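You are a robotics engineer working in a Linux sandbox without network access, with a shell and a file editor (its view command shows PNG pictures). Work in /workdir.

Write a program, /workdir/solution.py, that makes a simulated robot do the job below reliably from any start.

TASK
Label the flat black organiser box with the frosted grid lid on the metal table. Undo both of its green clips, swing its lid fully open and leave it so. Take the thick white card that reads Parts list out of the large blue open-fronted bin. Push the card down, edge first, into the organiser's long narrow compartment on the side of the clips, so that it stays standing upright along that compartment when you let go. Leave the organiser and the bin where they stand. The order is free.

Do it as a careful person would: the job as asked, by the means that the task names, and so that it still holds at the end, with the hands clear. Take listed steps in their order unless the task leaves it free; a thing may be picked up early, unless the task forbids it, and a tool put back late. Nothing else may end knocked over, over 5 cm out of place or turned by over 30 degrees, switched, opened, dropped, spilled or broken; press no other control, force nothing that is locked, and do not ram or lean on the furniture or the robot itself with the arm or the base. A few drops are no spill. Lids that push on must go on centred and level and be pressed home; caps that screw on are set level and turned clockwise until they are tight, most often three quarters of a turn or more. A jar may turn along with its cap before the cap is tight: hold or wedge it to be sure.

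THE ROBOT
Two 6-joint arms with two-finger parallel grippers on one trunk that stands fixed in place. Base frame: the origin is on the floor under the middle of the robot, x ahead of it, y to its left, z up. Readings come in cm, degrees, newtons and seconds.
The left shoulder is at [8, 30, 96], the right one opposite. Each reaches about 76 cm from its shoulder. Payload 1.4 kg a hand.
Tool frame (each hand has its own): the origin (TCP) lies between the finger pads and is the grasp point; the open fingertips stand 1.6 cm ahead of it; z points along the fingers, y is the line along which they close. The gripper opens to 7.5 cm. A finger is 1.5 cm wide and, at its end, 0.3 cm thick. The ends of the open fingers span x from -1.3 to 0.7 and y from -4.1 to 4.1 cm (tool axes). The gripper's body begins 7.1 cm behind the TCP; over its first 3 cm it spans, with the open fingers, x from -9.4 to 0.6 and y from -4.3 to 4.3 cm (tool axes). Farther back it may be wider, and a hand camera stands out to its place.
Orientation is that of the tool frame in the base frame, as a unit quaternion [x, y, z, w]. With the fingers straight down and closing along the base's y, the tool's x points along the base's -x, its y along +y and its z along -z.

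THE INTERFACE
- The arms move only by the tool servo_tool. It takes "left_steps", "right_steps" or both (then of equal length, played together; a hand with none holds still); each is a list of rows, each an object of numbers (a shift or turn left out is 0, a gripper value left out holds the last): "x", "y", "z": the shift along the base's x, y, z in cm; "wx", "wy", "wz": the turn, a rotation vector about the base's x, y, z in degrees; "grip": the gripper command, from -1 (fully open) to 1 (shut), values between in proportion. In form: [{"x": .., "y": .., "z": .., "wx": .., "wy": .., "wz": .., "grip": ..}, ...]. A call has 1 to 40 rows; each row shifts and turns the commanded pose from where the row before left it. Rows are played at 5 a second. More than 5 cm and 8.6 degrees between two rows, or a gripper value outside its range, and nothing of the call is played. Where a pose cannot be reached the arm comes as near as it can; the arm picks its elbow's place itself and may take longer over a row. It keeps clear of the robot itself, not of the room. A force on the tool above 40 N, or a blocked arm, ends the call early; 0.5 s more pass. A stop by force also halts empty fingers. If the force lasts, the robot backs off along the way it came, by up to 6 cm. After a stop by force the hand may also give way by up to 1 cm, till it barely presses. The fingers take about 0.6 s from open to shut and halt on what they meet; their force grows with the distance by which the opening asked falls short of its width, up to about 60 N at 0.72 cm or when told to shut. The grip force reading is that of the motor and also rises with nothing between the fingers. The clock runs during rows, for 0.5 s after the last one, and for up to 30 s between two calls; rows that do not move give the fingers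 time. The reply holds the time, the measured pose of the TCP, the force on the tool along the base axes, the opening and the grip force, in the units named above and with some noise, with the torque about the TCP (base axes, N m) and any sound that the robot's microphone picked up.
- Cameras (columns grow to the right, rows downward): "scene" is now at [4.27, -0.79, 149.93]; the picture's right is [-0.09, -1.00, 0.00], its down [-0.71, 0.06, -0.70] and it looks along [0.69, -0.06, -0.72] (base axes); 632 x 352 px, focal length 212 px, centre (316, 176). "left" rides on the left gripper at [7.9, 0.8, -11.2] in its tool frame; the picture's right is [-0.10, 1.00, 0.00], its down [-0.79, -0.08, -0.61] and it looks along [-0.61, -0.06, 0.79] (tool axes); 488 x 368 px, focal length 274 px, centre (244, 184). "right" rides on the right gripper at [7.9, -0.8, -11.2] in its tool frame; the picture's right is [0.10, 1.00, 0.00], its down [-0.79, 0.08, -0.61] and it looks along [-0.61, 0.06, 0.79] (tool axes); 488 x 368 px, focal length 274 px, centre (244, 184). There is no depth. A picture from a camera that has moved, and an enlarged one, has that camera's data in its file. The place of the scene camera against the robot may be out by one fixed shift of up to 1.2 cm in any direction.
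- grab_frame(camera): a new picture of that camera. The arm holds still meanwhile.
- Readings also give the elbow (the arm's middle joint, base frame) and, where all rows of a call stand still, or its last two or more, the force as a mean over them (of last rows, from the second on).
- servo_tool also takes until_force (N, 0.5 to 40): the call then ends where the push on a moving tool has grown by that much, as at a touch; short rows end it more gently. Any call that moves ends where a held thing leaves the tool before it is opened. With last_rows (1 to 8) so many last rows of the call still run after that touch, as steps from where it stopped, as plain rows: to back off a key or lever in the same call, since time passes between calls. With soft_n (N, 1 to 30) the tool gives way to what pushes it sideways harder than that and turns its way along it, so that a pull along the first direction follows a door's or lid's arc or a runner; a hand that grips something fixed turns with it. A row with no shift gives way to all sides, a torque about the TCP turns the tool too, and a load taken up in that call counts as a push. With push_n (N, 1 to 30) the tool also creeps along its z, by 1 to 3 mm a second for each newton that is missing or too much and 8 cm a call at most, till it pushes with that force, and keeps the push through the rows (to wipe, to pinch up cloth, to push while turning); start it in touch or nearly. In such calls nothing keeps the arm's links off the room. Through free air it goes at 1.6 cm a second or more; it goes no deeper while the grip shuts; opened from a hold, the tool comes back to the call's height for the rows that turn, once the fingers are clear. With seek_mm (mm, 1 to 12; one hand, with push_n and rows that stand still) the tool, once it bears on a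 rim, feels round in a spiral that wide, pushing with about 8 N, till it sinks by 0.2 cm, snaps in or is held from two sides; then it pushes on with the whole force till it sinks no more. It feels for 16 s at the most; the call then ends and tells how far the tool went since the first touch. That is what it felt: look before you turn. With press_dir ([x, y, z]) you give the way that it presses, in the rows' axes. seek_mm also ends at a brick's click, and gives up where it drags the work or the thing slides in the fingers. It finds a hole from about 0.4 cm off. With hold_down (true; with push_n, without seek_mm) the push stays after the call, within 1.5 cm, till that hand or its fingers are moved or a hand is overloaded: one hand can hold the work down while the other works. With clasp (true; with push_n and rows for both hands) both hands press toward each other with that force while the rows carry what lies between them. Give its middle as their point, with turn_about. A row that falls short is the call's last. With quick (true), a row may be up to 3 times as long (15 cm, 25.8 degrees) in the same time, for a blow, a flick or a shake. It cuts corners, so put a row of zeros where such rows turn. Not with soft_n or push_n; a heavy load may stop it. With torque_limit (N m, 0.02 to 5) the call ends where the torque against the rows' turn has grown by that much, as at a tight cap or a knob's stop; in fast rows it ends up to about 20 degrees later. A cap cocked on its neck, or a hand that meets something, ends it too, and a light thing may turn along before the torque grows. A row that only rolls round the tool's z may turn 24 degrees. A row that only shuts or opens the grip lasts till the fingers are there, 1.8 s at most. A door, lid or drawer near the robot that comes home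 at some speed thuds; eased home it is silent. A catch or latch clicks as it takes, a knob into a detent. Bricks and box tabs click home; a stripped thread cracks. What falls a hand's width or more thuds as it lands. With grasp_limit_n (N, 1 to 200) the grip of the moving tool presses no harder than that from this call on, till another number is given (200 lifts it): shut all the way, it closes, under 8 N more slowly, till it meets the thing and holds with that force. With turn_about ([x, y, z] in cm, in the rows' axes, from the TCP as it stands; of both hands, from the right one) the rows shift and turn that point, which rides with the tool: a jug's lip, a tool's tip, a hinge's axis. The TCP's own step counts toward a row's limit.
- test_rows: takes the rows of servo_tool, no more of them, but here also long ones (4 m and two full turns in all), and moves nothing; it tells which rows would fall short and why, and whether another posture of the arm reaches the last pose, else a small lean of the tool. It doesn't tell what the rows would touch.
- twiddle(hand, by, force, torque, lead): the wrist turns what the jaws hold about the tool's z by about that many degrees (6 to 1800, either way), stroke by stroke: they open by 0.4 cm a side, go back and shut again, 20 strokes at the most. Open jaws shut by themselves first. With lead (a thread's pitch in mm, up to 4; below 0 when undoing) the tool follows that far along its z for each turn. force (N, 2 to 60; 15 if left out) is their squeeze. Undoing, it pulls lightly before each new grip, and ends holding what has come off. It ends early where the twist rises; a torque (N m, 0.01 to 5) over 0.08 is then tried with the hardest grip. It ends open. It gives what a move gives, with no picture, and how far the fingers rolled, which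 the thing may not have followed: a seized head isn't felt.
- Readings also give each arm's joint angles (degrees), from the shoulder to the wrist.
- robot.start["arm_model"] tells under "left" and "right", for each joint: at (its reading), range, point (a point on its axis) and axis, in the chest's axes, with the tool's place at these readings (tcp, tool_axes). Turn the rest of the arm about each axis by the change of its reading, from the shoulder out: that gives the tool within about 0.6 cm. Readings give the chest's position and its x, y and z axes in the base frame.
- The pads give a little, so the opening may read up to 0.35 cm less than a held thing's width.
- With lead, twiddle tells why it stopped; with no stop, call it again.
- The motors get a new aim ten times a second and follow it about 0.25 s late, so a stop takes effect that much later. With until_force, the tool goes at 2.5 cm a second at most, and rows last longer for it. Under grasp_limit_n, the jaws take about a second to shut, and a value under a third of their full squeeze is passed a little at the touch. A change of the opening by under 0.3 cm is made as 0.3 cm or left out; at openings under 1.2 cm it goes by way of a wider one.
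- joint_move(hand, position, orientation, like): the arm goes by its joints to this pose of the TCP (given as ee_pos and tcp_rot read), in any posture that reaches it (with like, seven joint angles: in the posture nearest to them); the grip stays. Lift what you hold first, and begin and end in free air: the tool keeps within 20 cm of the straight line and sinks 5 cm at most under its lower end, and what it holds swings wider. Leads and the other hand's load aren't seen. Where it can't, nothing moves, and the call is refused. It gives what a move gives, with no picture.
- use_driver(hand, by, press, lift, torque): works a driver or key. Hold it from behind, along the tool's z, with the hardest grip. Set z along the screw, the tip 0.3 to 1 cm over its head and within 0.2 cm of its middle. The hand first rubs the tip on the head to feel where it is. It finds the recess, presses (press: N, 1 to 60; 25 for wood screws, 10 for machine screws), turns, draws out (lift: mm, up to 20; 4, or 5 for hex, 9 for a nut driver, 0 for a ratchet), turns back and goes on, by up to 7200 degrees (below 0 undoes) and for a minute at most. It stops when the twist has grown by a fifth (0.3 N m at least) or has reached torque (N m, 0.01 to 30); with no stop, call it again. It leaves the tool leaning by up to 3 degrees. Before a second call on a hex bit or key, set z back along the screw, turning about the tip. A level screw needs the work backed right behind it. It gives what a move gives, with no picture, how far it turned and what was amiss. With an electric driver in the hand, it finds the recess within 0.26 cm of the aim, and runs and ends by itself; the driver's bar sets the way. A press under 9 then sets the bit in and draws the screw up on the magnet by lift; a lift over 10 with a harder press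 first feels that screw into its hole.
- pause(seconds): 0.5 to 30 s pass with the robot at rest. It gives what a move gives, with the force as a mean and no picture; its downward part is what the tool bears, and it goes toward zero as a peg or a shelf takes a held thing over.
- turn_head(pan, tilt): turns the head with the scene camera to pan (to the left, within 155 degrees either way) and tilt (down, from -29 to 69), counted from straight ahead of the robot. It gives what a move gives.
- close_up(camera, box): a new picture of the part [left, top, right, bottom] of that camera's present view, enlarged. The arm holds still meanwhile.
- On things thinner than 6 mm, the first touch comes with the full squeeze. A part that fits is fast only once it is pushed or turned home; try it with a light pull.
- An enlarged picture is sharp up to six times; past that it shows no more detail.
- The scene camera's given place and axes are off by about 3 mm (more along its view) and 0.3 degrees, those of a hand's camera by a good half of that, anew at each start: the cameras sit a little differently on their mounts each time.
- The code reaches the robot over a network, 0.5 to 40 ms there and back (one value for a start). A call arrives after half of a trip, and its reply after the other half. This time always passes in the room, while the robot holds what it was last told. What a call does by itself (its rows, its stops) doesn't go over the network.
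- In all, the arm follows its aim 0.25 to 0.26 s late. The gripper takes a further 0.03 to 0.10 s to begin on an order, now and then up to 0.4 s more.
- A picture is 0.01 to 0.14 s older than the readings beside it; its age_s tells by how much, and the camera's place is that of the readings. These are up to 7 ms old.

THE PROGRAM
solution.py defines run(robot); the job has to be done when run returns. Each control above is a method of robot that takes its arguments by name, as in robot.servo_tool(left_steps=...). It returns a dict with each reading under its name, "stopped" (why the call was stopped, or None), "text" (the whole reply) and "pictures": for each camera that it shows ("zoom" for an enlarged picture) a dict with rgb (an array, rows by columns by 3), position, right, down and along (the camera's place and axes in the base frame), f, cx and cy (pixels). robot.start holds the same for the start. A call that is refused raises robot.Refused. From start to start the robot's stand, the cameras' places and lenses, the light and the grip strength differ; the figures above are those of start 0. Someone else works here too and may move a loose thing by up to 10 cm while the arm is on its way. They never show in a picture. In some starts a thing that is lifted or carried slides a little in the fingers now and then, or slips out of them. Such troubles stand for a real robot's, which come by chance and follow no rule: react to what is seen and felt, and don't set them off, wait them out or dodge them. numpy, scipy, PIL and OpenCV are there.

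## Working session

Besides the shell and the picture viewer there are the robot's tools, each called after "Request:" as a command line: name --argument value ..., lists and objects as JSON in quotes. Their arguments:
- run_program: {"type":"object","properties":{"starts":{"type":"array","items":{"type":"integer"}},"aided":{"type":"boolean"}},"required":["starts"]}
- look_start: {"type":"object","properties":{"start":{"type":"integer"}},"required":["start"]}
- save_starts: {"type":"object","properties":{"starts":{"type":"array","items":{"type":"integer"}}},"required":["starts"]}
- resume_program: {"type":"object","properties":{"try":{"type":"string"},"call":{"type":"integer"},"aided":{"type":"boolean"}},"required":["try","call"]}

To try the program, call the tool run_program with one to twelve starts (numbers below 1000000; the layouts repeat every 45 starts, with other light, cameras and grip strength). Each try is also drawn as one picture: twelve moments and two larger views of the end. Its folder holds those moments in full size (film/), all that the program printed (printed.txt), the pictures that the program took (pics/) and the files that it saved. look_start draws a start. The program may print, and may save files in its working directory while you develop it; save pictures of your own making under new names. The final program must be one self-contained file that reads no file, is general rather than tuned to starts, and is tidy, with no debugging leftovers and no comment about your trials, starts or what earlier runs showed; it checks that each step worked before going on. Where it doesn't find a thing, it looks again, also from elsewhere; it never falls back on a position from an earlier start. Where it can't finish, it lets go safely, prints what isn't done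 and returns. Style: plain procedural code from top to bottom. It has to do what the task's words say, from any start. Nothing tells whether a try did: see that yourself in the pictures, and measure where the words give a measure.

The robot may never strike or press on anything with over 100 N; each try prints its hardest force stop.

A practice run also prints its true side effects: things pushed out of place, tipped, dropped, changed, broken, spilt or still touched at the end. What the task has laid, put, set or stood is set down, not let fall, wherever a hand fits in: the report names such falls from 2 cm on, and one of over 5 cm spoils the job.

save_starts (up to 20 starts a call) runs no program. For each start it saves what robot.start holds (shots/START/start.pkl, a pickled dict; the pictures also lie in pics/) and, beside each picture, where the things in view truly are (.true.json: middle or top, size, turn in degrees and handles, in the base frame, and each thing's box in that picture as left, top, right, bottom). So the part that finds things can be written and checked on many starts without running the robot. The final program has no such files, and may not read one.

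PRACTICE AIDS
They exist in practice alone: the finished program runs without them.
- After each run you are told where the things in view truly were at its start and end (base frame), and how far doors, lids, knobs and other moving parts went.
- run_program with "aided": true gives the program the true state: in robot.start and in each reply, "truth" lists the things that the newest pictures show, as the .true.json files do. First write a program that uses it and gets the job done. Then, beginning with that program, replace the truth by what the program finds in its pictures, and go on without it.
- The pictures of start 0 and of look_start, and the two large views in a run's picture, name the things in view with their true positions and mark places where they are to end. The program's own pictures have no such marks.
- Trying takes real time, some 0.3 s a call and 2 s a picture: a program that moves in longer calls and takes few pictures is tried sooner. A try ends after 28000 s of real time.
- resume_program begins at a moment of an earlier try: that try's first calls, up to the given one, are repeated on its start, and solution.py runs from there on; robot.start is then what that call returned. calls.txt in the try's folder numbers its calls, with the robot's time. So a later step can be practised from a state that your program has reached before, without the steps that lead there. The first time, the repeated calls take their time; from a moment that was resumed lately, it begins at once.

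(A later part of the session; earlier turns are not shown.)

Request:
run_program --starts '[93,94,95,96,97,98,99,100,101,102,103,104]'

```text
start 93: the program ran to its end; ended at 200 s after 174 calls; force stops 0; side effects: none; picture: runs/054_start93/film.png
truly, at the start (base frame, cm): near organiser front clip middle [50.7, -18.0, 89.3], turned to 0.0 degrees (shut 0.0, open 75.0); near organiser rear clip middle [50.7, -2.0, 89.3], turned to 0.0 degrees (shut 0.0, open 75.0); near organiser lid middle [58.6, -10.0, 90.4], turned to -0.0 degrees (shut 0.0, open 105.0); parts manual middle [61.0, 13.9, 93.6], turned -90.0 degrees; near organiser compartment top [55.3, -10.0, 85.4], turned 0.0 degrees; stacking bin middle [61.0, 22.0, 91.2], turned -90.0 degrees; parts organiser middle [59.0, -10.0, 87.5], turned 0.0 degrees; front pull cord middle [78.7, -17.5, 86.1]; cabinet latch middle [47.6, 59.7, 59.5], turned to -0.0 degrees (shut 0.0, open 90.0); control cabinet door middle [48.0, 37.1, 47.0], turned to 0.0 degrees (shut 0.0, open 115.0); round flask middle [81.8, 39.5, 91.8], turned -90.0 degrees
truly, at the end (base frame, cm): near organiser front clip middle [50.1, -18.1, 87.0], turned to 75.0 degrees (shut 0.0, open 75.0); near organiser rear clip middle [49.6, -2.1, 87.0], turned to 75.0 degrees (shut 0.0, open 75.0); near organiser lid middle [69.2, -9.5, 97.8], turned to 105.0 degrees (shut 0.0, open 105.0); parts manual middle [56.7, -10.4, 93.6], turned -178.0 degrees; near organiser compartment top [56.0, -9.9, 85.4], turned 2.0 degrees; stacking bin middle [61.0, 22.0, 91.2], turned -90.0 degrees
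truly, parts that move: near organiser front clip turns from 0 (shut) to 75 (open) degrees: 0 at the start, 0 to 75 on the way, 75 at the end; near organiser rear clip turns from 0 (shut) to 75 (open) degrees: 0 at the start, 0 to 75 on the way, 75 at the end; near organiser lid turns from 0 (shut) to 105 (open) degrees: -0 at the start, -0 to 105 on the way, 105 at the end; cabinet latch turns from 0 (shut) to 90 (open) degrees: -0 at the start, -0 to -0 on the way, -0 at the end; control cabinet door turns from 0 (shut) to 115 (open) degrees: 0 at the start, 0 to 0 on the way, 0 at the end; waffle iron lid turns from 0 (shut) to 100 (open) degrees: -0 at the start, -0 to -0 on the way, -0 at the end; browning dial turns from 0 (shut) to 240 (open) degrees: 0 at the start, 0 to 0 on the way, 0 at the end
The clips are undone, the lid is open and the card stands in the organiser.

start 94: the program ran to its end; ended at 190 s after 170 calls; force stops 0; side effects: none; picture: runs/054_start94/film.png
truly, at the start (base frame, cm): near organiser front clip middle [40.7, -18.0, 89.3], turned to 0.0 degrees (shut 0.0, open 75.0); near organiser rear clip middle [40.7, -2.0, 89.3], turned to 0.0 degrees (shut 0.0, open 75.0); near organiser lid middle [48.6, -10.0, 90.4], turned to -0.0 degrees (shut 0.0, open 105.0); parts manual middle [51.0, 13.9, 93.6], turned -90.0 degrees; parts organiser middle [49.0, -10.0, 87.5], turned 0.0 degrees; stacking bin middle [51.0, 22.0, 91.2], turned -90.0 degrees; front pull cord middle [68.7, -17.5, 86.1]; lid pull block middle [73.5, -16.2, 86.8], turned -90.0 degrees; rear pull cord middle [75.5, -16.0, 86.2]; waffle iron lid middle [79.5, -34.6, 92.5], turned to -0.0 degrees (shut 0.0, open 100.0); waffle iron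 middle [79.9, -34.6, 87.7], turned -90.0 degrees; browning dial middle [80.5, -34.6, 95.4], turned to 0.0 degrees (shut 0.0, open 240.0); cabinet latch middle [37.6, 59.7, 59.5], turned to -0.0 degrees (shut 0.0, open 90.0); round flask middle [71.8, 39.5, 91.8], turned -90.0 degrees; control cabinet door middle [38.0, 37.1, 47.0], turned to 0.0 degrees (shut 0.0, open 115.0); paper towel middle [82.8, -34.0, 85.0], its own corners [[65.8, -23.0, 85.0], [65.8, -45.0, 85.0], [99.8, -45.0, 85.0], [99.8, -23.0, 85.0]], 100% lying open
truly, at the end (base frame, cm): near organiser front clip middle [39.6, -18.0, 87.0], turned to 75.0 degrees (shut 0.0, open 75.0); near organiser rear clip middle [39.5, -2.0, 87.0], turned to 75.0 degrees (shut 0.0, open 75.0); near organiser lid middle [58.9, -9.8, 97.8], turned to 105.0 degrees (shut 0.0, open 105.0); parts manual middle [45.7, -10.1, 93.6], turned -180.0 degrees; near organiser compartment top [45.7, -9.9, 85.4], turned 0.0 degrees; stacking bin middle [51.0, 22.0, 91.2], turned -90.0 degrees; parts organiser middle [49.3, -9.9, 87.5], turned 0.0 degrees
truly, parts that move: near organiser front clip turns from 0 (shut) to 75 (open) degrees: 0 at the start, 0 to 75 on the way, 75 at the end; near organiser rear clip turns from 0 (shut) to 75 (open) degrees: 0 at the start, 0 to 75 on the way, 75 at the end; near organiser lid turns from 0 (shut) to 105 (open) degrees: -0 at the start, -0 to 105 on the way, 105 at the end; waffle iron lid turns from 0 (shut) to 100 (open) degrees: -0 at the start, -0 to -0 on the way, -0 at the end; browning dial turns from 0 (shut) to 240 (open) degrees: 0 at the start, 0 to 0 on the way, 0 at the end; cabinet latch turns from 0 (shut) to 90 (open) degrees: -0 at the start, -0 to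 -0 on the way, -0 at the end; control cabinet door turns from 0 (shut) to 115 (open) degrees: 0 at the start, 0 to 0 on the way, 0 at the end
The clips are undone, the lid is open and the card stands in the organiser.

start 95: the program ran to its end; ended at 197 s after 172 calls; force stops 0; side effects: none; picture: runs/054_start95/film.png
truly, at the start (base frame, cm): near organiser front clip middle [40.7, -13.0, 89.3], turned to 0.0 degrees (shut 0.0, open 75.0); near organiser rear clip middle [40.7, 3.0, 89.3], turned to 0.0 degrees (shut 0.0, open 75.0); near organiser lid middle [48.6, -5.0, 90.4], turned to -0.0 degrees (shut 0.0, open 105.0); parts manual middle [51.0, 18.9, 93.6], turned -90.0 degrees; stacking bin middle [51.0, 27.0, 91.2], turned -90.0 degrees; parts organiser middle [49.0, -5.0, 87.5], turned 0.0 degrees; front pull cord middle [68.7, -12.5, 86.1]; lid pull block middle [73.5, -11.2, 86.8], turned -90.0 degrees; waffle iron lid middle [79.5, -29.6, 92.5], turned to -0.0 degrees (shut 0.0, open 100.0); waffle iron middle [79.9, -29.6, 87.7], turned -90.0 degrees; rear pull cord middle [75.5, -11.0, 86.2]; browning dial middle [80.5, -29.6, 95.4], turned to 0.0 degrees (shut 0.0, open 240.0); paper towel middle [82.8, -29.0, 85.0], its own corners [[65.8, -18.0, 85.0], [65.8, -40.0, 85.0], [99.8, -40.0, 85.0], [99.8, -18.0, 85.0]], 100% lying open; round flask middle [71.8, 44.5, 91.8], turned -90.0 degrees; control cabinet door middle [38.0, 42.1, 47.0], turned to 0.0 degrees (shut 0.0, open 115.0)
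truly, at the end (base frame, cm): near organiser front clip middle [39.5, -13.1, 87.0], turned to 75.0 degrees (shut 0.0, open 75.0); near organiser rear clip middle [39.2, 2.9, 87.0], turned to 75.0 degrees (shut 0.0, open 75.0); near organiser lid middle [58.7, -4.8, 97.8], turned to 105.0 degrees (shut 0.0, open 105.0); parts manual middle [46.2, -5.5, 93.6], turned -178.0 degrees; near organiser compartment top [45.4, -5.0, 85.4], turned 1.0 degrees; stacking bin middle [51.0, 27.0, 91.2], turned -90.0 degrees; parts organiser middle [49.1, -4.9, 87.5], turned 1.0 degrees
truly, parts that move: near organiser front clip turns from 0 (shut) to 75 (open) degrees: 0 at the start, 0 to 75 on the way, 75 at the end; near organiser rear clip turns from 0 (shut) to 75 (open) degrees: 0 at the start, 0 to 75 on the way, 75 at the end; near organiser lid turns from 0 (shut) to 105 (open) degrees: -0 at the start, -0 to 105 on the way, 105 at the end; waffle iron lid turns from 0 (shut) to 100 (open) degrees: -0 at the start, -0 to -0 on the way, -0 at the end; browning dial turns from 0 (shut) to 240 (open) degrees: 0 at the start, 0 to 0 on the way, 0 at the end; control cabinet door turns from 0 (shut) to 115 (open) degrees: 0 at the start, 0 to 0 on the way, 0 at the end
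The clips are undone, the lid is open and the card stands in the organiser.

start 96: the program ran to its end; ended at 191 s after 165 calls; force stops 0; side effects: none; picture: runs/054_start96/film.png
truly, at the start (base frame, cm): near organiser front clip middle [45.7, -23.0, 89.3], turned to 0.0 degrees (shut 0.0, open 75.0); near organiser rear clip middle [45.7, -7.0, 89.3], turned to 0.0 degrees (shut 0.0, open 75.0); near organiser lid middle [53.6, -15.0, 90.4], turned to -0.0 degrees (shut 0.0, open 105.0); parts manual middle [56.0, 8.9, 93.6], turned -90.0 degrees; parts organiser middle [54.0, -15.0, 87.5], turned 0.0 degrees; stacking bin middle [56.0, 17.0, 91.2], turned -90.0 degrees; front pull cord middle [73.7, -22.5, 86.1]; cabinet latch middle [42.6, 54.7, 59.5], turned to -0.0 degrees (shut 0.0, open 90.0); lid pull block middle [78.5, -21.2, 86.8], turned -90.0 degrees; rear pull cord middle [80.5, -21.0, 86.2]; control cabinet door middle [43.0, 32.1, 47.0], turned to 0.0 degrees (shut 0.0, open 115.0)
truly, at the end (base frame, cm): near organiser front clip middle [45.9, -23.0, 87.0], turned to 75.0 degrees (shut 0.0, open 75.0); near organiser rear clip middle [44.9, -7.0, 87.0], turned to 75.0 degrees (shut 0.0, open 75.0); near organiser lid middle [64.8, -13.8, 97.8], turned to 105.0 degrees (shut 0.0, open 105.0); parts manual middle [50.9, -14.8, 93.6], turned -178.0 degrees; near organiser compartment top [51.5, -14.6, 85.4], turned 4.0 degrees; stacking bin middle [56.0, 17.0, 91.2], turned -90.0 degrees; parts organiser middle [55.2, -14.4, 87.5], turned 4.0 degrees
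truly, parts that move: near organiser front clip turns from 0 (shut) to 75 (open) degrees: 0 at the start, 0 to 75 on the way, 75 at the end; near organiser rear clip turns from 0 (shut) to 75 (open) degrees: 0 at the start, 0 to 75 on the way, 75 at the end; near organiser lid turns from 0 (shut) to 105 (open) degrees: -0 at the start, -0 to 105 on the way, 105 at the end; cabinet latch turns from 0 (shut) to 90 (open) degrees: -0 at the start, -0 to -0 on the way, -0 at the end; control cabinet door turns from 0 (shut) to 115 (open) degrees: 0 at the start, 0 to 0 on the way, 0 at the end; waffle iron lid turns from 0 (shut) to 100 (open) degrees: -0 at the start, -0 to -0 on the way, -0 at the end; browning dial turns from 0 (shut) to 240 (open) degrees: 0 at the start, 0 to 0 on the way, 0 at the end
The clips are undone, the lid is open and the card stands in the organiser.

start 97: the program ran to its end; ended at 197 s after 173 calls; force stops 0; side effects: none; picture: runs/054_start97/film.png
truly, at the start (base frame, cm): near organiser front clip middle [45.7, -18.0, 89.3], turned to 0.0 degrees (shut 0.0, open 75.0); near organiser rear clip middle [45.7, -2.0, 89.3], turned to 0.0 degrees (shut 0.0, open 75.0); near organiser lid middle [53.6, -10.0, 90.4], turned to -0.0 degrees (shut 0.0, open 105.0); parts manual middle [56.0, 13.9, 93.6], turned -90.0 degrees; near organiser compartment top [50.3, -10.0, 85.4], turned 0.0 degrees; parts organiser middle [54.0, -10.0, 87.5], turned 0.0 degrees; stacking bin middle [56.0, 22.0, 91.2], turned -90.0 degrees; front pull cord middle [73.7, -17.5, 86.1]; lid pull block middle [78.5, -16.2, 86.8], turned -90.0 degrees; rear pull cord middle [80.5, -16.0, 86.2]; cabinet latch middle [42.6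, 59.7, 59.5], turned to -0.0 degrees (shut 0.0, open 90.0); control cabinet door middle [43.0, 37.1, 47.0], turned to 0.0 degrees (shut 0.0, open 115.0)
truly, at the end (base frame, cm): near organiser front clip middle [45.4, -18.1, 87.0], turned to 75.0 degrees (shut 0.0, open 75.0); near organiser rear clip middle [44.8, -2.1, 87.0], turned to 75.0 degrees (shut 0.0, open 75.0); near organiser lid middle [64.5, -9.4, 97.8], turned to 105.0 degrees (shut 0.0, open 105.0); parts manual middle [51.4, -10.5, 93.6], turned -178.0 degrees; near organiser compartment top [51.2, -9.9, 85.4], turned 2.0 degrees; stacking bin middle [56.0, 22.0, 91.2], turned -90.0 degrees; parts organiser middle [54.9, -9.8, 87.5], turned 2.0 degrees
truly, parts that move: near organiser front clip turns from 0 (shut) to 75 (open) degrees: 0 at the start, 0 to 75 on the way, 75 at the end; near organiser rear clip turns from 0 (shut) to 75 (open) degrees: 0 at the start, 0 to 75 on the way, 75 at the end; near organiser lid turns from 0 (shut) to 105 (open) degrees: -0 at the start, -0 to 105 on the way, 105 at the end; cabinet latch turns from 0 (shut) to 90 (open) degrees: -0 at the start, -0 to -0 on the way, -0 at the end; control cabinet door turns from 0 (shut) to 115 (open) degrees: 0 at the start, 0 to 0 on the way, 0 at the end; waffle iron lid turns from 0 (shut) to 100 (open) degrees: -0 at the start, -0 to -0 on the way, -0 at the end; browning dial turns from 0 (shut) to 240 (open) degrees: 0 at the start, 0 to 0 on the way, 0 at the end
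The clips are undone, the lid is open and the card stands in the organiser.

start 98: the program ran to its end; ended at 233 s after 196 calls; force stops 0; side effects: none; picture: runs/054_start98/film.png
truly, at the start (base frame, cm): near organiser front clip middle [50.7, -18.0, 89.3], turned to 0.0 degrees (shut 0.0, open 75.0); near organiser rear clip middle [50.7, -2.0, 89.3], turned to 0.0 degrees (shut 0.0, open 75.0); near organiser lid middle [58.6, -10.0, 90.4], turned to -0.0 degrees (shut 0.0, open 105.0); parts manual middle [61.0, 13.9, 93.6], turned -90.0 degrees; stacking bin middle [61.0, 22.0, 91.2], turned -90.0 degrees; parts organiser middle [59.0, -10.0, 87.5], turned 0.0 degrees; front pull cord middle [78.7, -17.5, 86.1]; cabinet latch middle [47.6, 59.7, 59.5], turned to -0.0 degrees (shut 0.0, open 90.0); control cabinet door middle [48.0, 37.1, 47.0], turned to 0.0 degrees (shut 0.0, open 115.0); round flask middle [81.8, 39.5, 91.8], turned -90.0 degrees
truly, at the end (base frame, cm): near organiser front clip middle [49.4, -18.0, 87.0], turned to 75.0 degrees (shut 0.0, open 75.0); near organiser rear clip middle [49.3, -2.0, 87.0], turned to 75.0 degrees (shut 0.0, open 75.0); near organiser lid middle [68.7, -9.9, 97.8], turned to 105.0 degrees (shut 0.0, open 105.0); parts manual middle [55.6, -10.0, 93.6], turned 180.0 degrees; near organiser compartment top [55.5, -10.0, 85.4], turned 0.0 degrees; stacking bin middle [61.0, 22.0, 91.2], turned -90.0 degrees
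truly, parts that move: near organiser front clip turns from 0 (shut) to 75 (open) degrees: 0 at the start, 0 to 75 on the way, 75 at the end; near organiser rear clip turns from 0 (shut) to 75 (open) degrees: 0 at the start, 0 to 75 on the way, 75 at the end; near organiser lid turns from 0 (shut) to 105 (open) degrees: -0 at the start, -0 to 105 on the way, 105 at the end; cabinet latch turns from 0 (shut) to 90 (open) degrees: -0 at the start, -0 to -0 on the way, -0 at the end; control cabinet door turns from 0 (shut) to 115 (open) degrees: 0 at the start, 0 to 0 on the way, 0 at the end; waffle iron lid turns from 0 (shut) to 100 (open) degrees: -0 at the start, -0 to -0 on the way, -0 at the end; browning dial turns from 0 (shut) to 240 (open) degrees: 0 at the start, 0 to 0 on the way, 0 at the end
Looking again: the right hand was stopped: stopped in row 3 (right hand): the held thing left the tool; the commanded pose is now the measured one
The clips are undone, the lid is open and the card stands in the organiser.

start 99: the program ran to its end; ended at 188 s after 168 calls; force stops 0; side effects: none; picture: runs/054_start99/film.png
truly, at the start (base frame, cm): near organiser front clip middle [40.7, -18.0, 89.3], turned to 0.0 degrees (shut 0.0, open 75.0); near organiser rear clip middle [40.7, -2.0, 89.3], turned to 0.0 degrees (shut 0.0, open 75.0); near organiser lid middle [48.6, -10.0, 90.4], turned to -0.0 degrees (shut 0.0, open 105.0); parts manual middle [51.0, 13.9, 93.6], turned -90.0 degrees; parts organiser middle [49.0, -10.0, 87.5], turned 0.0 degrees; stacking bin middle [51.0, 22.0, 91.2], turned -90.0 degrees; front pull cord middle [68.7, -17.5, 86.1]; lid pull block middle [73.5, -16.2, 86.8], turned -90.0 degrees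; rear pull cord middle [75.5, -16.0, 86.2]; waffle iron lid middle [79.5, -34.6, 92.5], turned to -0.0 degrees (shut 0.0, open 100.0); waffle iron middle [79.9, -34.6, 87.7], turned -90.0 degrees; browning dial middle [80.5, -34.6, 95.4], turned to 0.0 degrees (shut 0.0, open 240.0); cabinet latch middle [37.6, 59.7, 59.5], turned to -0.0 degrees (shut 0.0, open 90.0); round flask middle [71.8, 39.5, 91.8], turned -90.0 degrees; control cabinet door middle [38.0, 37.1, 47.0], turned to 0.0 degrees (shut 0.0, open 115.0); paper towel middle [82.8, -34.0, 85.0], its own corners [[65.8, -23.0, 85.0], [65.8, -45.0, 85.0], [99.8, -45.0, 85.0], [99.8, -23.0, 85.0]], 100% lying open
truly, at the end (base frame, cm): near organiser front clip middle [40.1, -18.1, 87.0], turned to 75.0 degrees (shut 0.0, open 75.0); near organiser rear clip middle [39.6, -2.1, 87.0], turned to 75.0 degrees (shut 0.0, open 75.0); near organiser lid middle [59.2, -9.5, 97.8], turned to 105.0 degrees (shut 0.0, open 105.0); parts manual middle [46.0, -10.5, 93.6], turned -179.0 degrees; near organiser compartment top [46.0, -9.9, 85.4], turned 2.0 degrees; stacking bin middle [51.0, 22.0, 91.2], turned -90.0 degrees; parts organiser middle [49.6, -9.8, 87.5], turned 2.0 degrees
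truly, parts that move: near organiser front clip turns from 0 (shut) to 75 (open) degrees: 0 at the start, 0 to 75 on the way, 75 at the end; near organiser rear clip turns from 0 (shut) to 75 (open) degrees: 0 at the start, 0 to 75 on the way, 75 at the end; near organiser lid turns from 0 (shut) to 105 (open) degrees: -0 at the start, -0 to 105 on the way, 105 at the end; waffle iron lid turns from 0 (shut) to 100 (open) degrees: -0 at the start, -0 to -0 on the way, -0 at the end; browning dial turns from 0 (shut) to 240 (open) degrees: 0 at the start, 0 to 0 on the way, 0 at the end; cabinet latch turns from 0 (shut) to 90 (open) degrees: -0 at the start, -0 to -0 on the way, -0 at the end; control cabinet door turns from 0 (shut) to 115 (open) degrees: 0 at the start, 0 to 0 on the way, 0 at the end
The clips are undone, the lid is open and the card stands in the organiser.

start 100: the program ran to its end; ended at 202 s after 180 calls; force stops 0; side effects: none; picture: runs/054_start100/film.png
truly, at the start (base frame, cm): near organiser front clip middle [40.7, -13.0, 89.3], turned to 0.0 degrees (shut 0.0, open 75.0); near organiser rear clip middle [40.7, 3.0, 89.3], turned to 0.0 degrees (shut 0.0, open 75.0); near organiser lid middle [48.6, -5.0, 90.4], turned to -0.0 degrees (shut 0.0, open 105.0); parts manual middle [51.0, 18.9, 93.6], turned -90.0 degrees; stacking bin middle [51.0, 27.0, 91.2], turned -90.0 degrees; parts organiser middle [49.0, -5.0, 87.5], turned 0.0 degrees; front pull cord middle [68.7, -12.5, 86.1]; lid pull block middle [73.5, -11.2, 86.8], turned -90.0 degrees; waffle iron lid middle [79.5, -29.6, 92.5], turned to -0.0 degrees (shut 0.0, open 100.0); waffle iron middle [79.9, -29.6, 87.7], turned -90.0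 degrees; rear pull cord middle [75.5, -11.0, 86.2]; browning dial middle [80.5, -29.6, 95.4], turned to 0.0 degrees (shut 0.0, open 240.0); paper towel middle [82.8, -29.0, 85.0], its own corners [[65.8, -18.0, 85.0], [65.8, -40.0, 85.0], [99.8, -40.0, 85.0], [99.8, -18.0, 85.0]], 100% lying open; round flask middle [71.8, 44.5, 91.8], turned -90.0 degrees; control cabinet door middle [38.0, 42.1, 47.0], turned to 0.0 degrees (shut 0.0, open 115.0)
truly, at the end (base frame, cm): near organiser front clip middle [40.1, -13.3, 87.0], turned to 75.0 degrees (shut 0.0, open 75.0); near organiser rear clip middle [39.6, 2.7, 87.0], turned to 75.0 degrees (shut 0.0, open 75.0); near organiser lid middle [59.3, -4.6, 97.8], turned to 105.0 degrees (shut 0.0, open 105.0); parts manual middle [46.7, -5.6, 93.6], turned -177.0 degrees; near organiser compartment top [46.0, -5.1, 85.4], turned 2.0 degrees; stacking bin middle [51.0, 27.0, 91.2], turned -90.0 degrees; parts organiser middle [49.7, -4.9, 87.5], turned 2.0 degrees
truly, parts that move: near organiser front clip turns from 0 (shut) to 75 (open) degrees: 0 at the start, 0 to 75 on the way, 75 at the end; near organiser rear clip turns from 0 (shut) to 75 (open) degrees: 0 at the start, 0 to 75 on the way, 75 at the end; near organiser lid turns from 0 (shut) to 105 (open) degrees: -0 at the start, -0 to 105 on the way, 105 at the end; waffle iron lid turns from 0 (shut) to 100 (open) degrees: -0 at the start, -0 to -0 on the way, -0 at the end; browning dial turns from 0 (shut) to 240 (open) degrees: 0 at the start, 0 to 0 on the way, 0 at the end; control cabinet door turns from 0 (shut) to 115 (open) degrees: 0 at the start, 0 to 0 on the way, 0 at the end
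The clips are undone, the lid is open and the card stands in the organiser.

start 101: the program ran to its end; ended at 200 s after 174 calls; force stops 0; side effects: none; picture: runs/054_start101/film.png
truly, at the start (base frame, cm): near organiser front clip middle [45.7, -23.0, 89.3], turned to 0.0 degrees (shut 0.0, open 75.0); near organiser rear clip middle [45.7, -7.0, 89.3], turned to 0.0 degrees (shut 0.0, open 75.0); near organiser lid middle [53.6, -15.0, 90.4], turned to -0.0 degrees (shut 0.0, open 105.0); parts manual middle [56.0, 8.9, 93.6], turned -90.0 degrees; parts organiser middle [54.0, -15.0, 87.5], turned 0.0 degrees; stacking bin middle [56.0, 17.0, 91.2], turned -90.0 degrees; front pull cord middle [73.7, -22.5, 86.1]; lid pull block middle [78.5, -21.2, 86.8], turned -90.0 degrees; cabinet latch middle [42.6, 54.7, 59.5], turned to -0.0 degrees (shut 0.0, open 90.0); rear pull cord middle [80.5, -21.0, 86.2]; control cabinet door middle [43.0, 32.1, 47.0], turned to 0.0 degrees (shut 0.0, open 115.0)
truly, at the end (base frame, cm): near organiser front clip middle [46.1, -23.0, 87.0], turned to 75.0 degrees (shut 0.0, open 75.0); near organiser rear clip middle [45.2, -7.0, 87.0], turned to 75.0 degrees (shut 0.0, open 75.0); near organiser lid middle [65.0, -14.0, 97.8], turned to 105.0 degrees (shut 0.0, open 105.0); parts manual middle [52.1, -15.0, 93.6], turned -177.0 degrees; near organiser compartment top [51.8, -14.7, 85.4], turned 3.0 degrees; stacking bin middle [56.0, 17.0, 91.2], turned -90.0 degrees; parts organiser middle [55.4, -14.5, 87.5], turned 3.0 degrees
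truly, parts that move: near organiser front clip turns from 0 (shut) to 75 (open) degrees: 0 at the start, 0 to 75 on the way, 75 at the end; near organiser rear clip turns from 0 (shut) to 75 (open) degrees: 0 at the start, 0 to 75 on the way, 75 at the end; near organiser lid turns from 0 (shut) to 105 (open) degrees: -0 at the start, -0 to 105 on the way, 105 at the end; cabinet latch turns from 0 (shut) to 90 (open) degrees: -0 at the start, -0 to -0 on the way, -0 at the end; control cabinet door turns from 0 (shut) to 115 (open) degrees: 0 at the start, 0 to 0 on the way, 0 at the end; waffle iron lid turns from 0 (shut) to 100 (open) degrees: -0 at the start, -0 to -0 on the way, -0 at the end; browning dial turns from 0 (shut) to 240 (open) degrees: 0 at the start, 0 to 0 on the way, 0 at the end
The clips are undone, the lid is open and the card stands in the organiser.

start 102: the program ran to its end; ended at 194 s after 173 calls; force stops 0; side effects: none; picture: runs/054_start102/film.png
truly, at the start (base frame, cm): near organiser front clip middle [45.7, -18.0, 89.3], turned to 0.0 degrees (shut 0.0, open 75.0); near organiser rear clip middle [45.7, -2.0, 89.3], turned to 0.0 degrees (shut 0.0, open 75.0); near organiser lid middle [53.6, -10.0, 90.4], turned to -0.0 degrees (shut 0.0, open 105.0); parts manual middle [56.0, 13.9, 93.6], turned -90.0 degrees; near organiser compartment top [50.3, -10.0, 85.4], turned 0.0 degrees; parts organiser middle [54.0, -10.0, 87.5], turned 0.0 degrees; stacking bin middle [56.0, 22.0, 91.2], turned -90.0 degrees; front pull cord middle [73.7, -17.5, 86.1]; lid pull block middle [78.5, -16.2, 86.8], turned -90.0 degrees; cabinet latch middle [42.6, 59.7, 59.5], turned to -0.0 degrees (shut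 0.0, open 90.0); rear pull cord middle [80.5, -16.0, 86.2]; control cabinet door middle [43.0, 37.1, 47.0], turned to 0.0 degrees (shut 0.0, open 115.0)
truly, at the end (base frame, cm): near organiser front clip middle [44.7, -18.1, 87.0], turned to 75.0 degrees (shut 0.0, open 75.0); near organiser rear clip middle [44.5, -2.1, 87.0], turned to 75.0 degrees (shut 0.0, open 75.0); near organiser lid middle [64.0, -10.0, 97.8], turned to 105.0 degrees (shut 0.0, open 105.0); parts manual middle [51.2, -10.3, 93.6], turned -179.0 degrees; near organiser compartment top [50.7, -10.1, 85.4], turned 1.0 degrees; stacking bin middle [56.0, 22.0, 91.2], turned -90.0 degrees; parts organiser middle [54.4, -10.1, 87.5], turned 1.0 degrees
truly, parts that move: near organiser front clip turns from 0 (shut) to 75 (open) degrees: 0 at the start, 0 to 75 on the way, 75 at the end; near organiser rear clip turns from 0 (shut) to 75 (open) degrees: 0 at the start, 0 to 75 on the way, 75 at the end; near organiser lid turns from 0 (shut) to 105 (open) degrees: -0 at the start, -0 to 105 on the way, 105 at the end; cabinet latch turns from 0 (shut) to 90 (open) degrees: -0 at the start, -0 to -0 on the way, -0 at the end; control cabinet door turns from 0 (shut) to 115 (open) degrees: 0 at the start, 0 to 0 on the way, 0 at the end; waffle iron lid turns from 0 (shut) to 100 (open) degrees: -0 at the start, -0 to -0 on the way, -0 at the end; browning dial turns from 0 (shut) to 240 (open) degrees: 0 at the start, 0 to 0 on the way, 0 at the end
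The clips are undone, the lid is open and the card stands in the organiser.

start 103: the program ran to its end; ended at 204 s after 173 calls; force stops 0; side effects: none; picture: runs/054_start103/film.png
truly, at the start (base frame, cm): near organiser front clip middle [50.7, -18.0, 89.3], turned to 0.0 degrees (shut 0.0, open 75.0); near organiser rear clip middle [50.7, -2.0, 89.3], turned to 0.0 degrees (shut 0.0, open 75.0); near organiser lid middle [58.6, -10.0, 90.4], turned to -0.0 degrees (shut 0.0, open 105.0); parts manual middle [61.0, 13.9, 93.6], turned -90.0 degrees; near organiser compartment top [55.3, -10.0, 85.4], turned 0.0 degrees; stacking bin middle [61.0, 22.0, 91.2], turned -90.0 degrees; parts organiser middle [59.0, -10.0, 87.5], turned 0.0 degrees; front pull cord middle [78.7, -17.5, 86.1]; cabinet latch middle [47.6, 59.7, 59.5], turned to -0.0 degrees (shut 0.0, open 90.0); control cabinet door middle [48.0, 37.1, 47.0], turned to 0.0 degrees (shut 0.0, open 115.0); round flask middle [81.8, 39.5, 91.8], turned -90.0 degrees
truly, at the end (base frame, cm): near organiser front clip middle [50.3, -18.2, 87.0], turned to 75.0 degrees (shut 0.0, open 75.0); near organiser rear clip middle [49.8, -2.2, 87.0], turned to 75.0 degrees (shut 0.0, open 75.0); near organiser lid middle [69.4, -9.5, 97.8], turned to 105.0 degrees (shut 0.0, open 105.0); parts manual middle [56.7, -10.4, 93.6], turned -178.0 degrees; near organiser compartment top [56.2, -10.0, 85.4], turned 2.0 degrees; stacking bin middle [61.0, 22.0, 91.2], turned -90.0 degrees
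truly, parts that move: near organiser front clip turns from 0 (shut) to 75 (open) degrees: 0 at the start, 0 to 75 on the way, 75 at the end; near organiser rear clip turns from 0 (shut) to 75 (open) degrees: 0 at the start, 0 to 75 on the way, 75 at the end; near organiser lid turns from 0 (shut) to 105 (open) degrees: -0 at the start, -0 to 105 on the way, 105 at the end; cabinet latch turns from 0 (shut) to 90 (open) degrees: -0 at the start, -0 to -0 on the way, -0 at the end; control cabinet door turns from 0 (shut) to 115 (open) degrees: 0 at the start, 0 to 0 on the way, 0 at the end; waffle iron lid turns from 0 (shut) to 100 (open) degrees: -0 at the start, -0 to -0 on the way, -0 at the end; browning dial turns from 0 (shut) to 240 (open) degrees: 0 at the start, 0 to 0 on the way, 0 at the end
The clips are undone, the lid is open and the card stands in the organiser.

start 104: the program ran to its end; ended at 213 s after 190 calls; force stops 0; side effects: none; picture: runs/054_start104/film.png
truly, at the start (base frame, cm): near organiser front clip middle [40.7, -18.0, 89.3], turned to 0.0 degrees (shut 0.0, open 75.0); near organiser rear clip middle [40.7, -2.0, 89.3], turned to 0.0 degrees (shut 0.0, open 75.0); near organiser lid middle [48.6, -10.0, 90.4], turned to -0.0 degrees (shut 0.0, open 105.0); parts manual middle [51.0, 13.9, 93.6], turned -90.0 degrees; parts organiser middle [49.0, -10.0, 87.5], turned 0.0 degrees; stacking bin middle [51.1, 22.0, 91.2], turned -90.0 degrees; front pull cord middle [68.7, -17.5, 86.1]; lid pull block middle [73.5, -16.2, 86.8], turned -90.0 degrees; rear pull cord middle [75.5, -16.0, 86.2]; waffle iron lid middle [79.5, -34.6, 92.5], turned to -0.0 degrees (shut 0.0, open 100.0); waffle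 iron middle [79.9, -34.6, 87.7], turned -90.0 degrees; browning dial middle [80.5, -34.6, 95.4], turned to 0.0 degrees (shut 0.0, open 240.0); cabinet latch middle [37.6, 59.7, 59.5], turned to -0.0 degrees (shut 0.0, open 90.0); round flask middle [71.8, 39.5, 91.8], turned -90.0 degrees; control cabinet door middle [38.0, 37.1, 47.0], turned to 0.0 degrees (shut 0.0, open 115.0); paper towel middle [82.8, -34.0, 85.0], its own corners [[65.8, -23.0, 85.0], [65.8, -45.0, 85.0], [99.8, -45.0, 85.0], [99.8, -23.0, 85.0]], 100% lying open
truly, at the end (base frame, cm): near organiser front clip middle [40.5, -18.0, 87.0], turned to 75.0 degrees (shut 0.0, open 75.0); near organiser rear clip middle [40.6, -2.0, 87.0], turned to 75.0 degrees (shut 0.0, open 75.0); near organiser lid middle [59.9, -10.2, 97.8], turned to 105.0 degrees (shut 0.0, open 105.0); parts manual middle [46.7, -10.7, 93.6], turned 179.0 degrees; near organiser compartment top [46.7, -10.1, 85.4], turned -1.0 degrees; stacking bin middle [51.1, 22.0, 91.2], turned -90.0 degrees; parts organiser middle [50.3, -10.1, 87.5], turned -1.0 degrees
truly, parts that move: near organiser front clip turns from 0 (shut) to 75 (open) degrees: 0 at the start, 0 to 75 on the way, 75 at the end; near organiser rear clip turns from 0 (shut) to 75 (open) degrees: 0 at the start, 0 to 75 on the way, 75 at the end; near organiser lid turns from 0 (shut) to 105 (open) degrees: -0 at the start, -0 to 105 on the way, 105 at the end; waffle iron lid turns from 0 (shut) to 100 (open) degrees: -0 at the start, -0 to -0 on the way, -0 at the end; browning dial turns from 0 (shut) to 240 (open) degrees: 0 at the start, 0 to 0 on the way, 0 at the end; cabinet latch turns from 0 (shut) to 90 (open) degrees: -0 at the start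, -0 to -0 on the way, -0 at the end; control cabinet door turns from 0 (shut) to 115 (open) degrees: 0 at the start, 0 to 0 on the way, 0 at the end
Looking again: the left hand was stopped: stopped in row 2 (left hand): the held thing left the tool; the commanded pose is now the measured one
The clips are undone, the lid is open and the card stands in the organiser.
```

View /workdir/runs/054_start104/film.png

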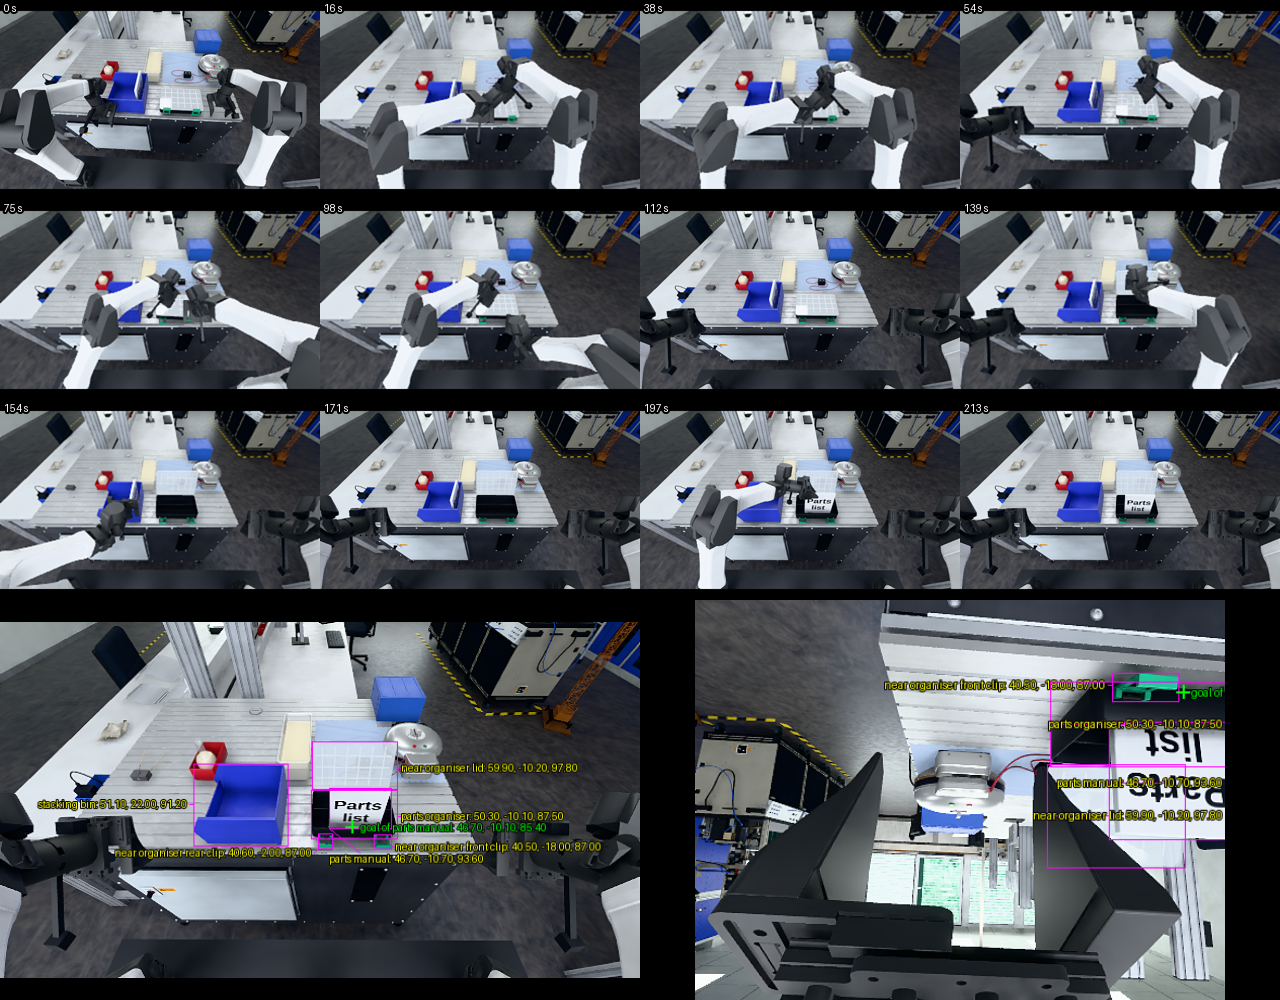

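View /workdir/runs/054_start98/film.png

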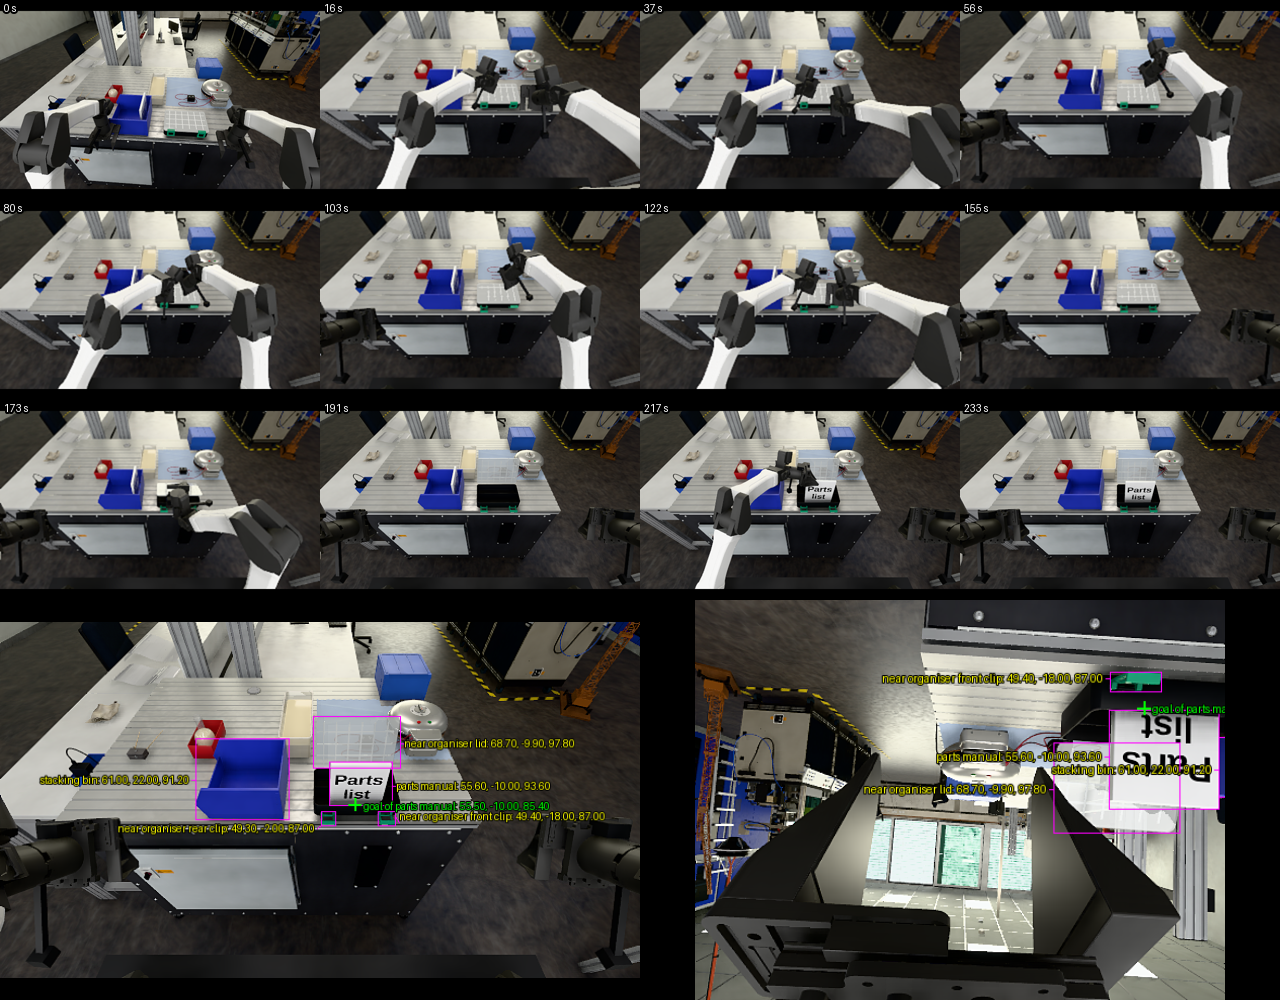

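```bash
cd /workdir; for s in 104 98 97; do echo $s; grep -E "close_up" runs/054_start$s/calls.txt | awk '{printf "%s(%s) ",$1,$2}'; echo; ls runs/054_start$s/pics | grep png | tr '\n' ' '; echo; done
```

```text
104
5(5.4) 51(58.5) 95(111.4) 97(111.9) 125(145.4) 127(145.9) 129(146.3) 151(171.0) 153(171.4) 172(193.4) 176(196.8) 179(199.9) 185(204.9) 190(212.9) 
000_left.png 000_right.png 000_scene.png 005_scene.png 006_zoom.png 017_left.png 026_left.png 060_scene.png 061_zoom.png 072_right.png 079_right.png 113_scene.png 114_zoom.png 115_scene.png 116_zoom.png 122_right.png 125_right.png 147_scene.png 148_zoom.png 149_scene.png 150_zoom.png 151_scene.png 152_zoom.png 157_left.png 161_left.png 175_scene.png 176_zoom.png 177_scene.png 178_zoom.png 183_left.png 186_left.png 198_scene.png 199_zoom.png 202_scene.png 203_zoom.png 205_scene.png 206_zoom.png 211_scene.png 212_zoom.png 216_scene.png 217_zoom.png 
98
5(5.5) 40(51.0) 87(107.7) 125(155.3) 127(155.8) 155(190.2) 157(190.6) 159(191.0) 178(213.7) 182(216.8) 185(219.4) 191(224.6) 196(232.6) 
000_left.png 000_right.png 000_scene.png 005_scene.png 006_zoom.png 017_right.png 024_right.png 048_scene.png 049_zoom.png 060_left.png 071_left.png 104_scene.png 105_zoom.png 115_right.png 125_right.png 148_scene.png 149_zoom.png 150_scene.png 151_zoom.png 156_right.png 160_right.png 181_scene.png 182_zoom.png 183_scene.png 184_zoom.png 185_scene.png 186_zoom.png 191_left.png 194_left.png 206_scene.png 207_zoom.png 210_scene.png 211_zoom.png 213_scene.png 214_zoom.png 219_scene.png 220_zoom.png 224_scene.png 225_zoom.png 
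97
5(5.6) 55(64.8) 102(120.4) 104(120.8) 132(154.6) 134(155.0) 136(155.5) 155(177.7) 159(180.8) 162(183.9) 168(189.2) 173(197.0) 
000_left.png 000_right.png 000_scene.png 005_scene.png 006_zoom.png 017_right.png 026_right.png 065_scene.png 066_zoom.png 077_left.png 088_left.png 121_scene.png 122_zoom.png 123_scene.png 124_zoom.png 130_right.png 133_right.png 155_scene.png 156_zoom.png 157_scene.png 158_zoom.png 159_scene.png 160_zoom.png 165_left.png 168_left.png 180_scene.png 181_zoom.png 184_scene.png 185_zoom.png 187_scene.png 188_zoom.png 193_scene.png 194_zoom.png 198_scene.png 199_zoom.png 
```

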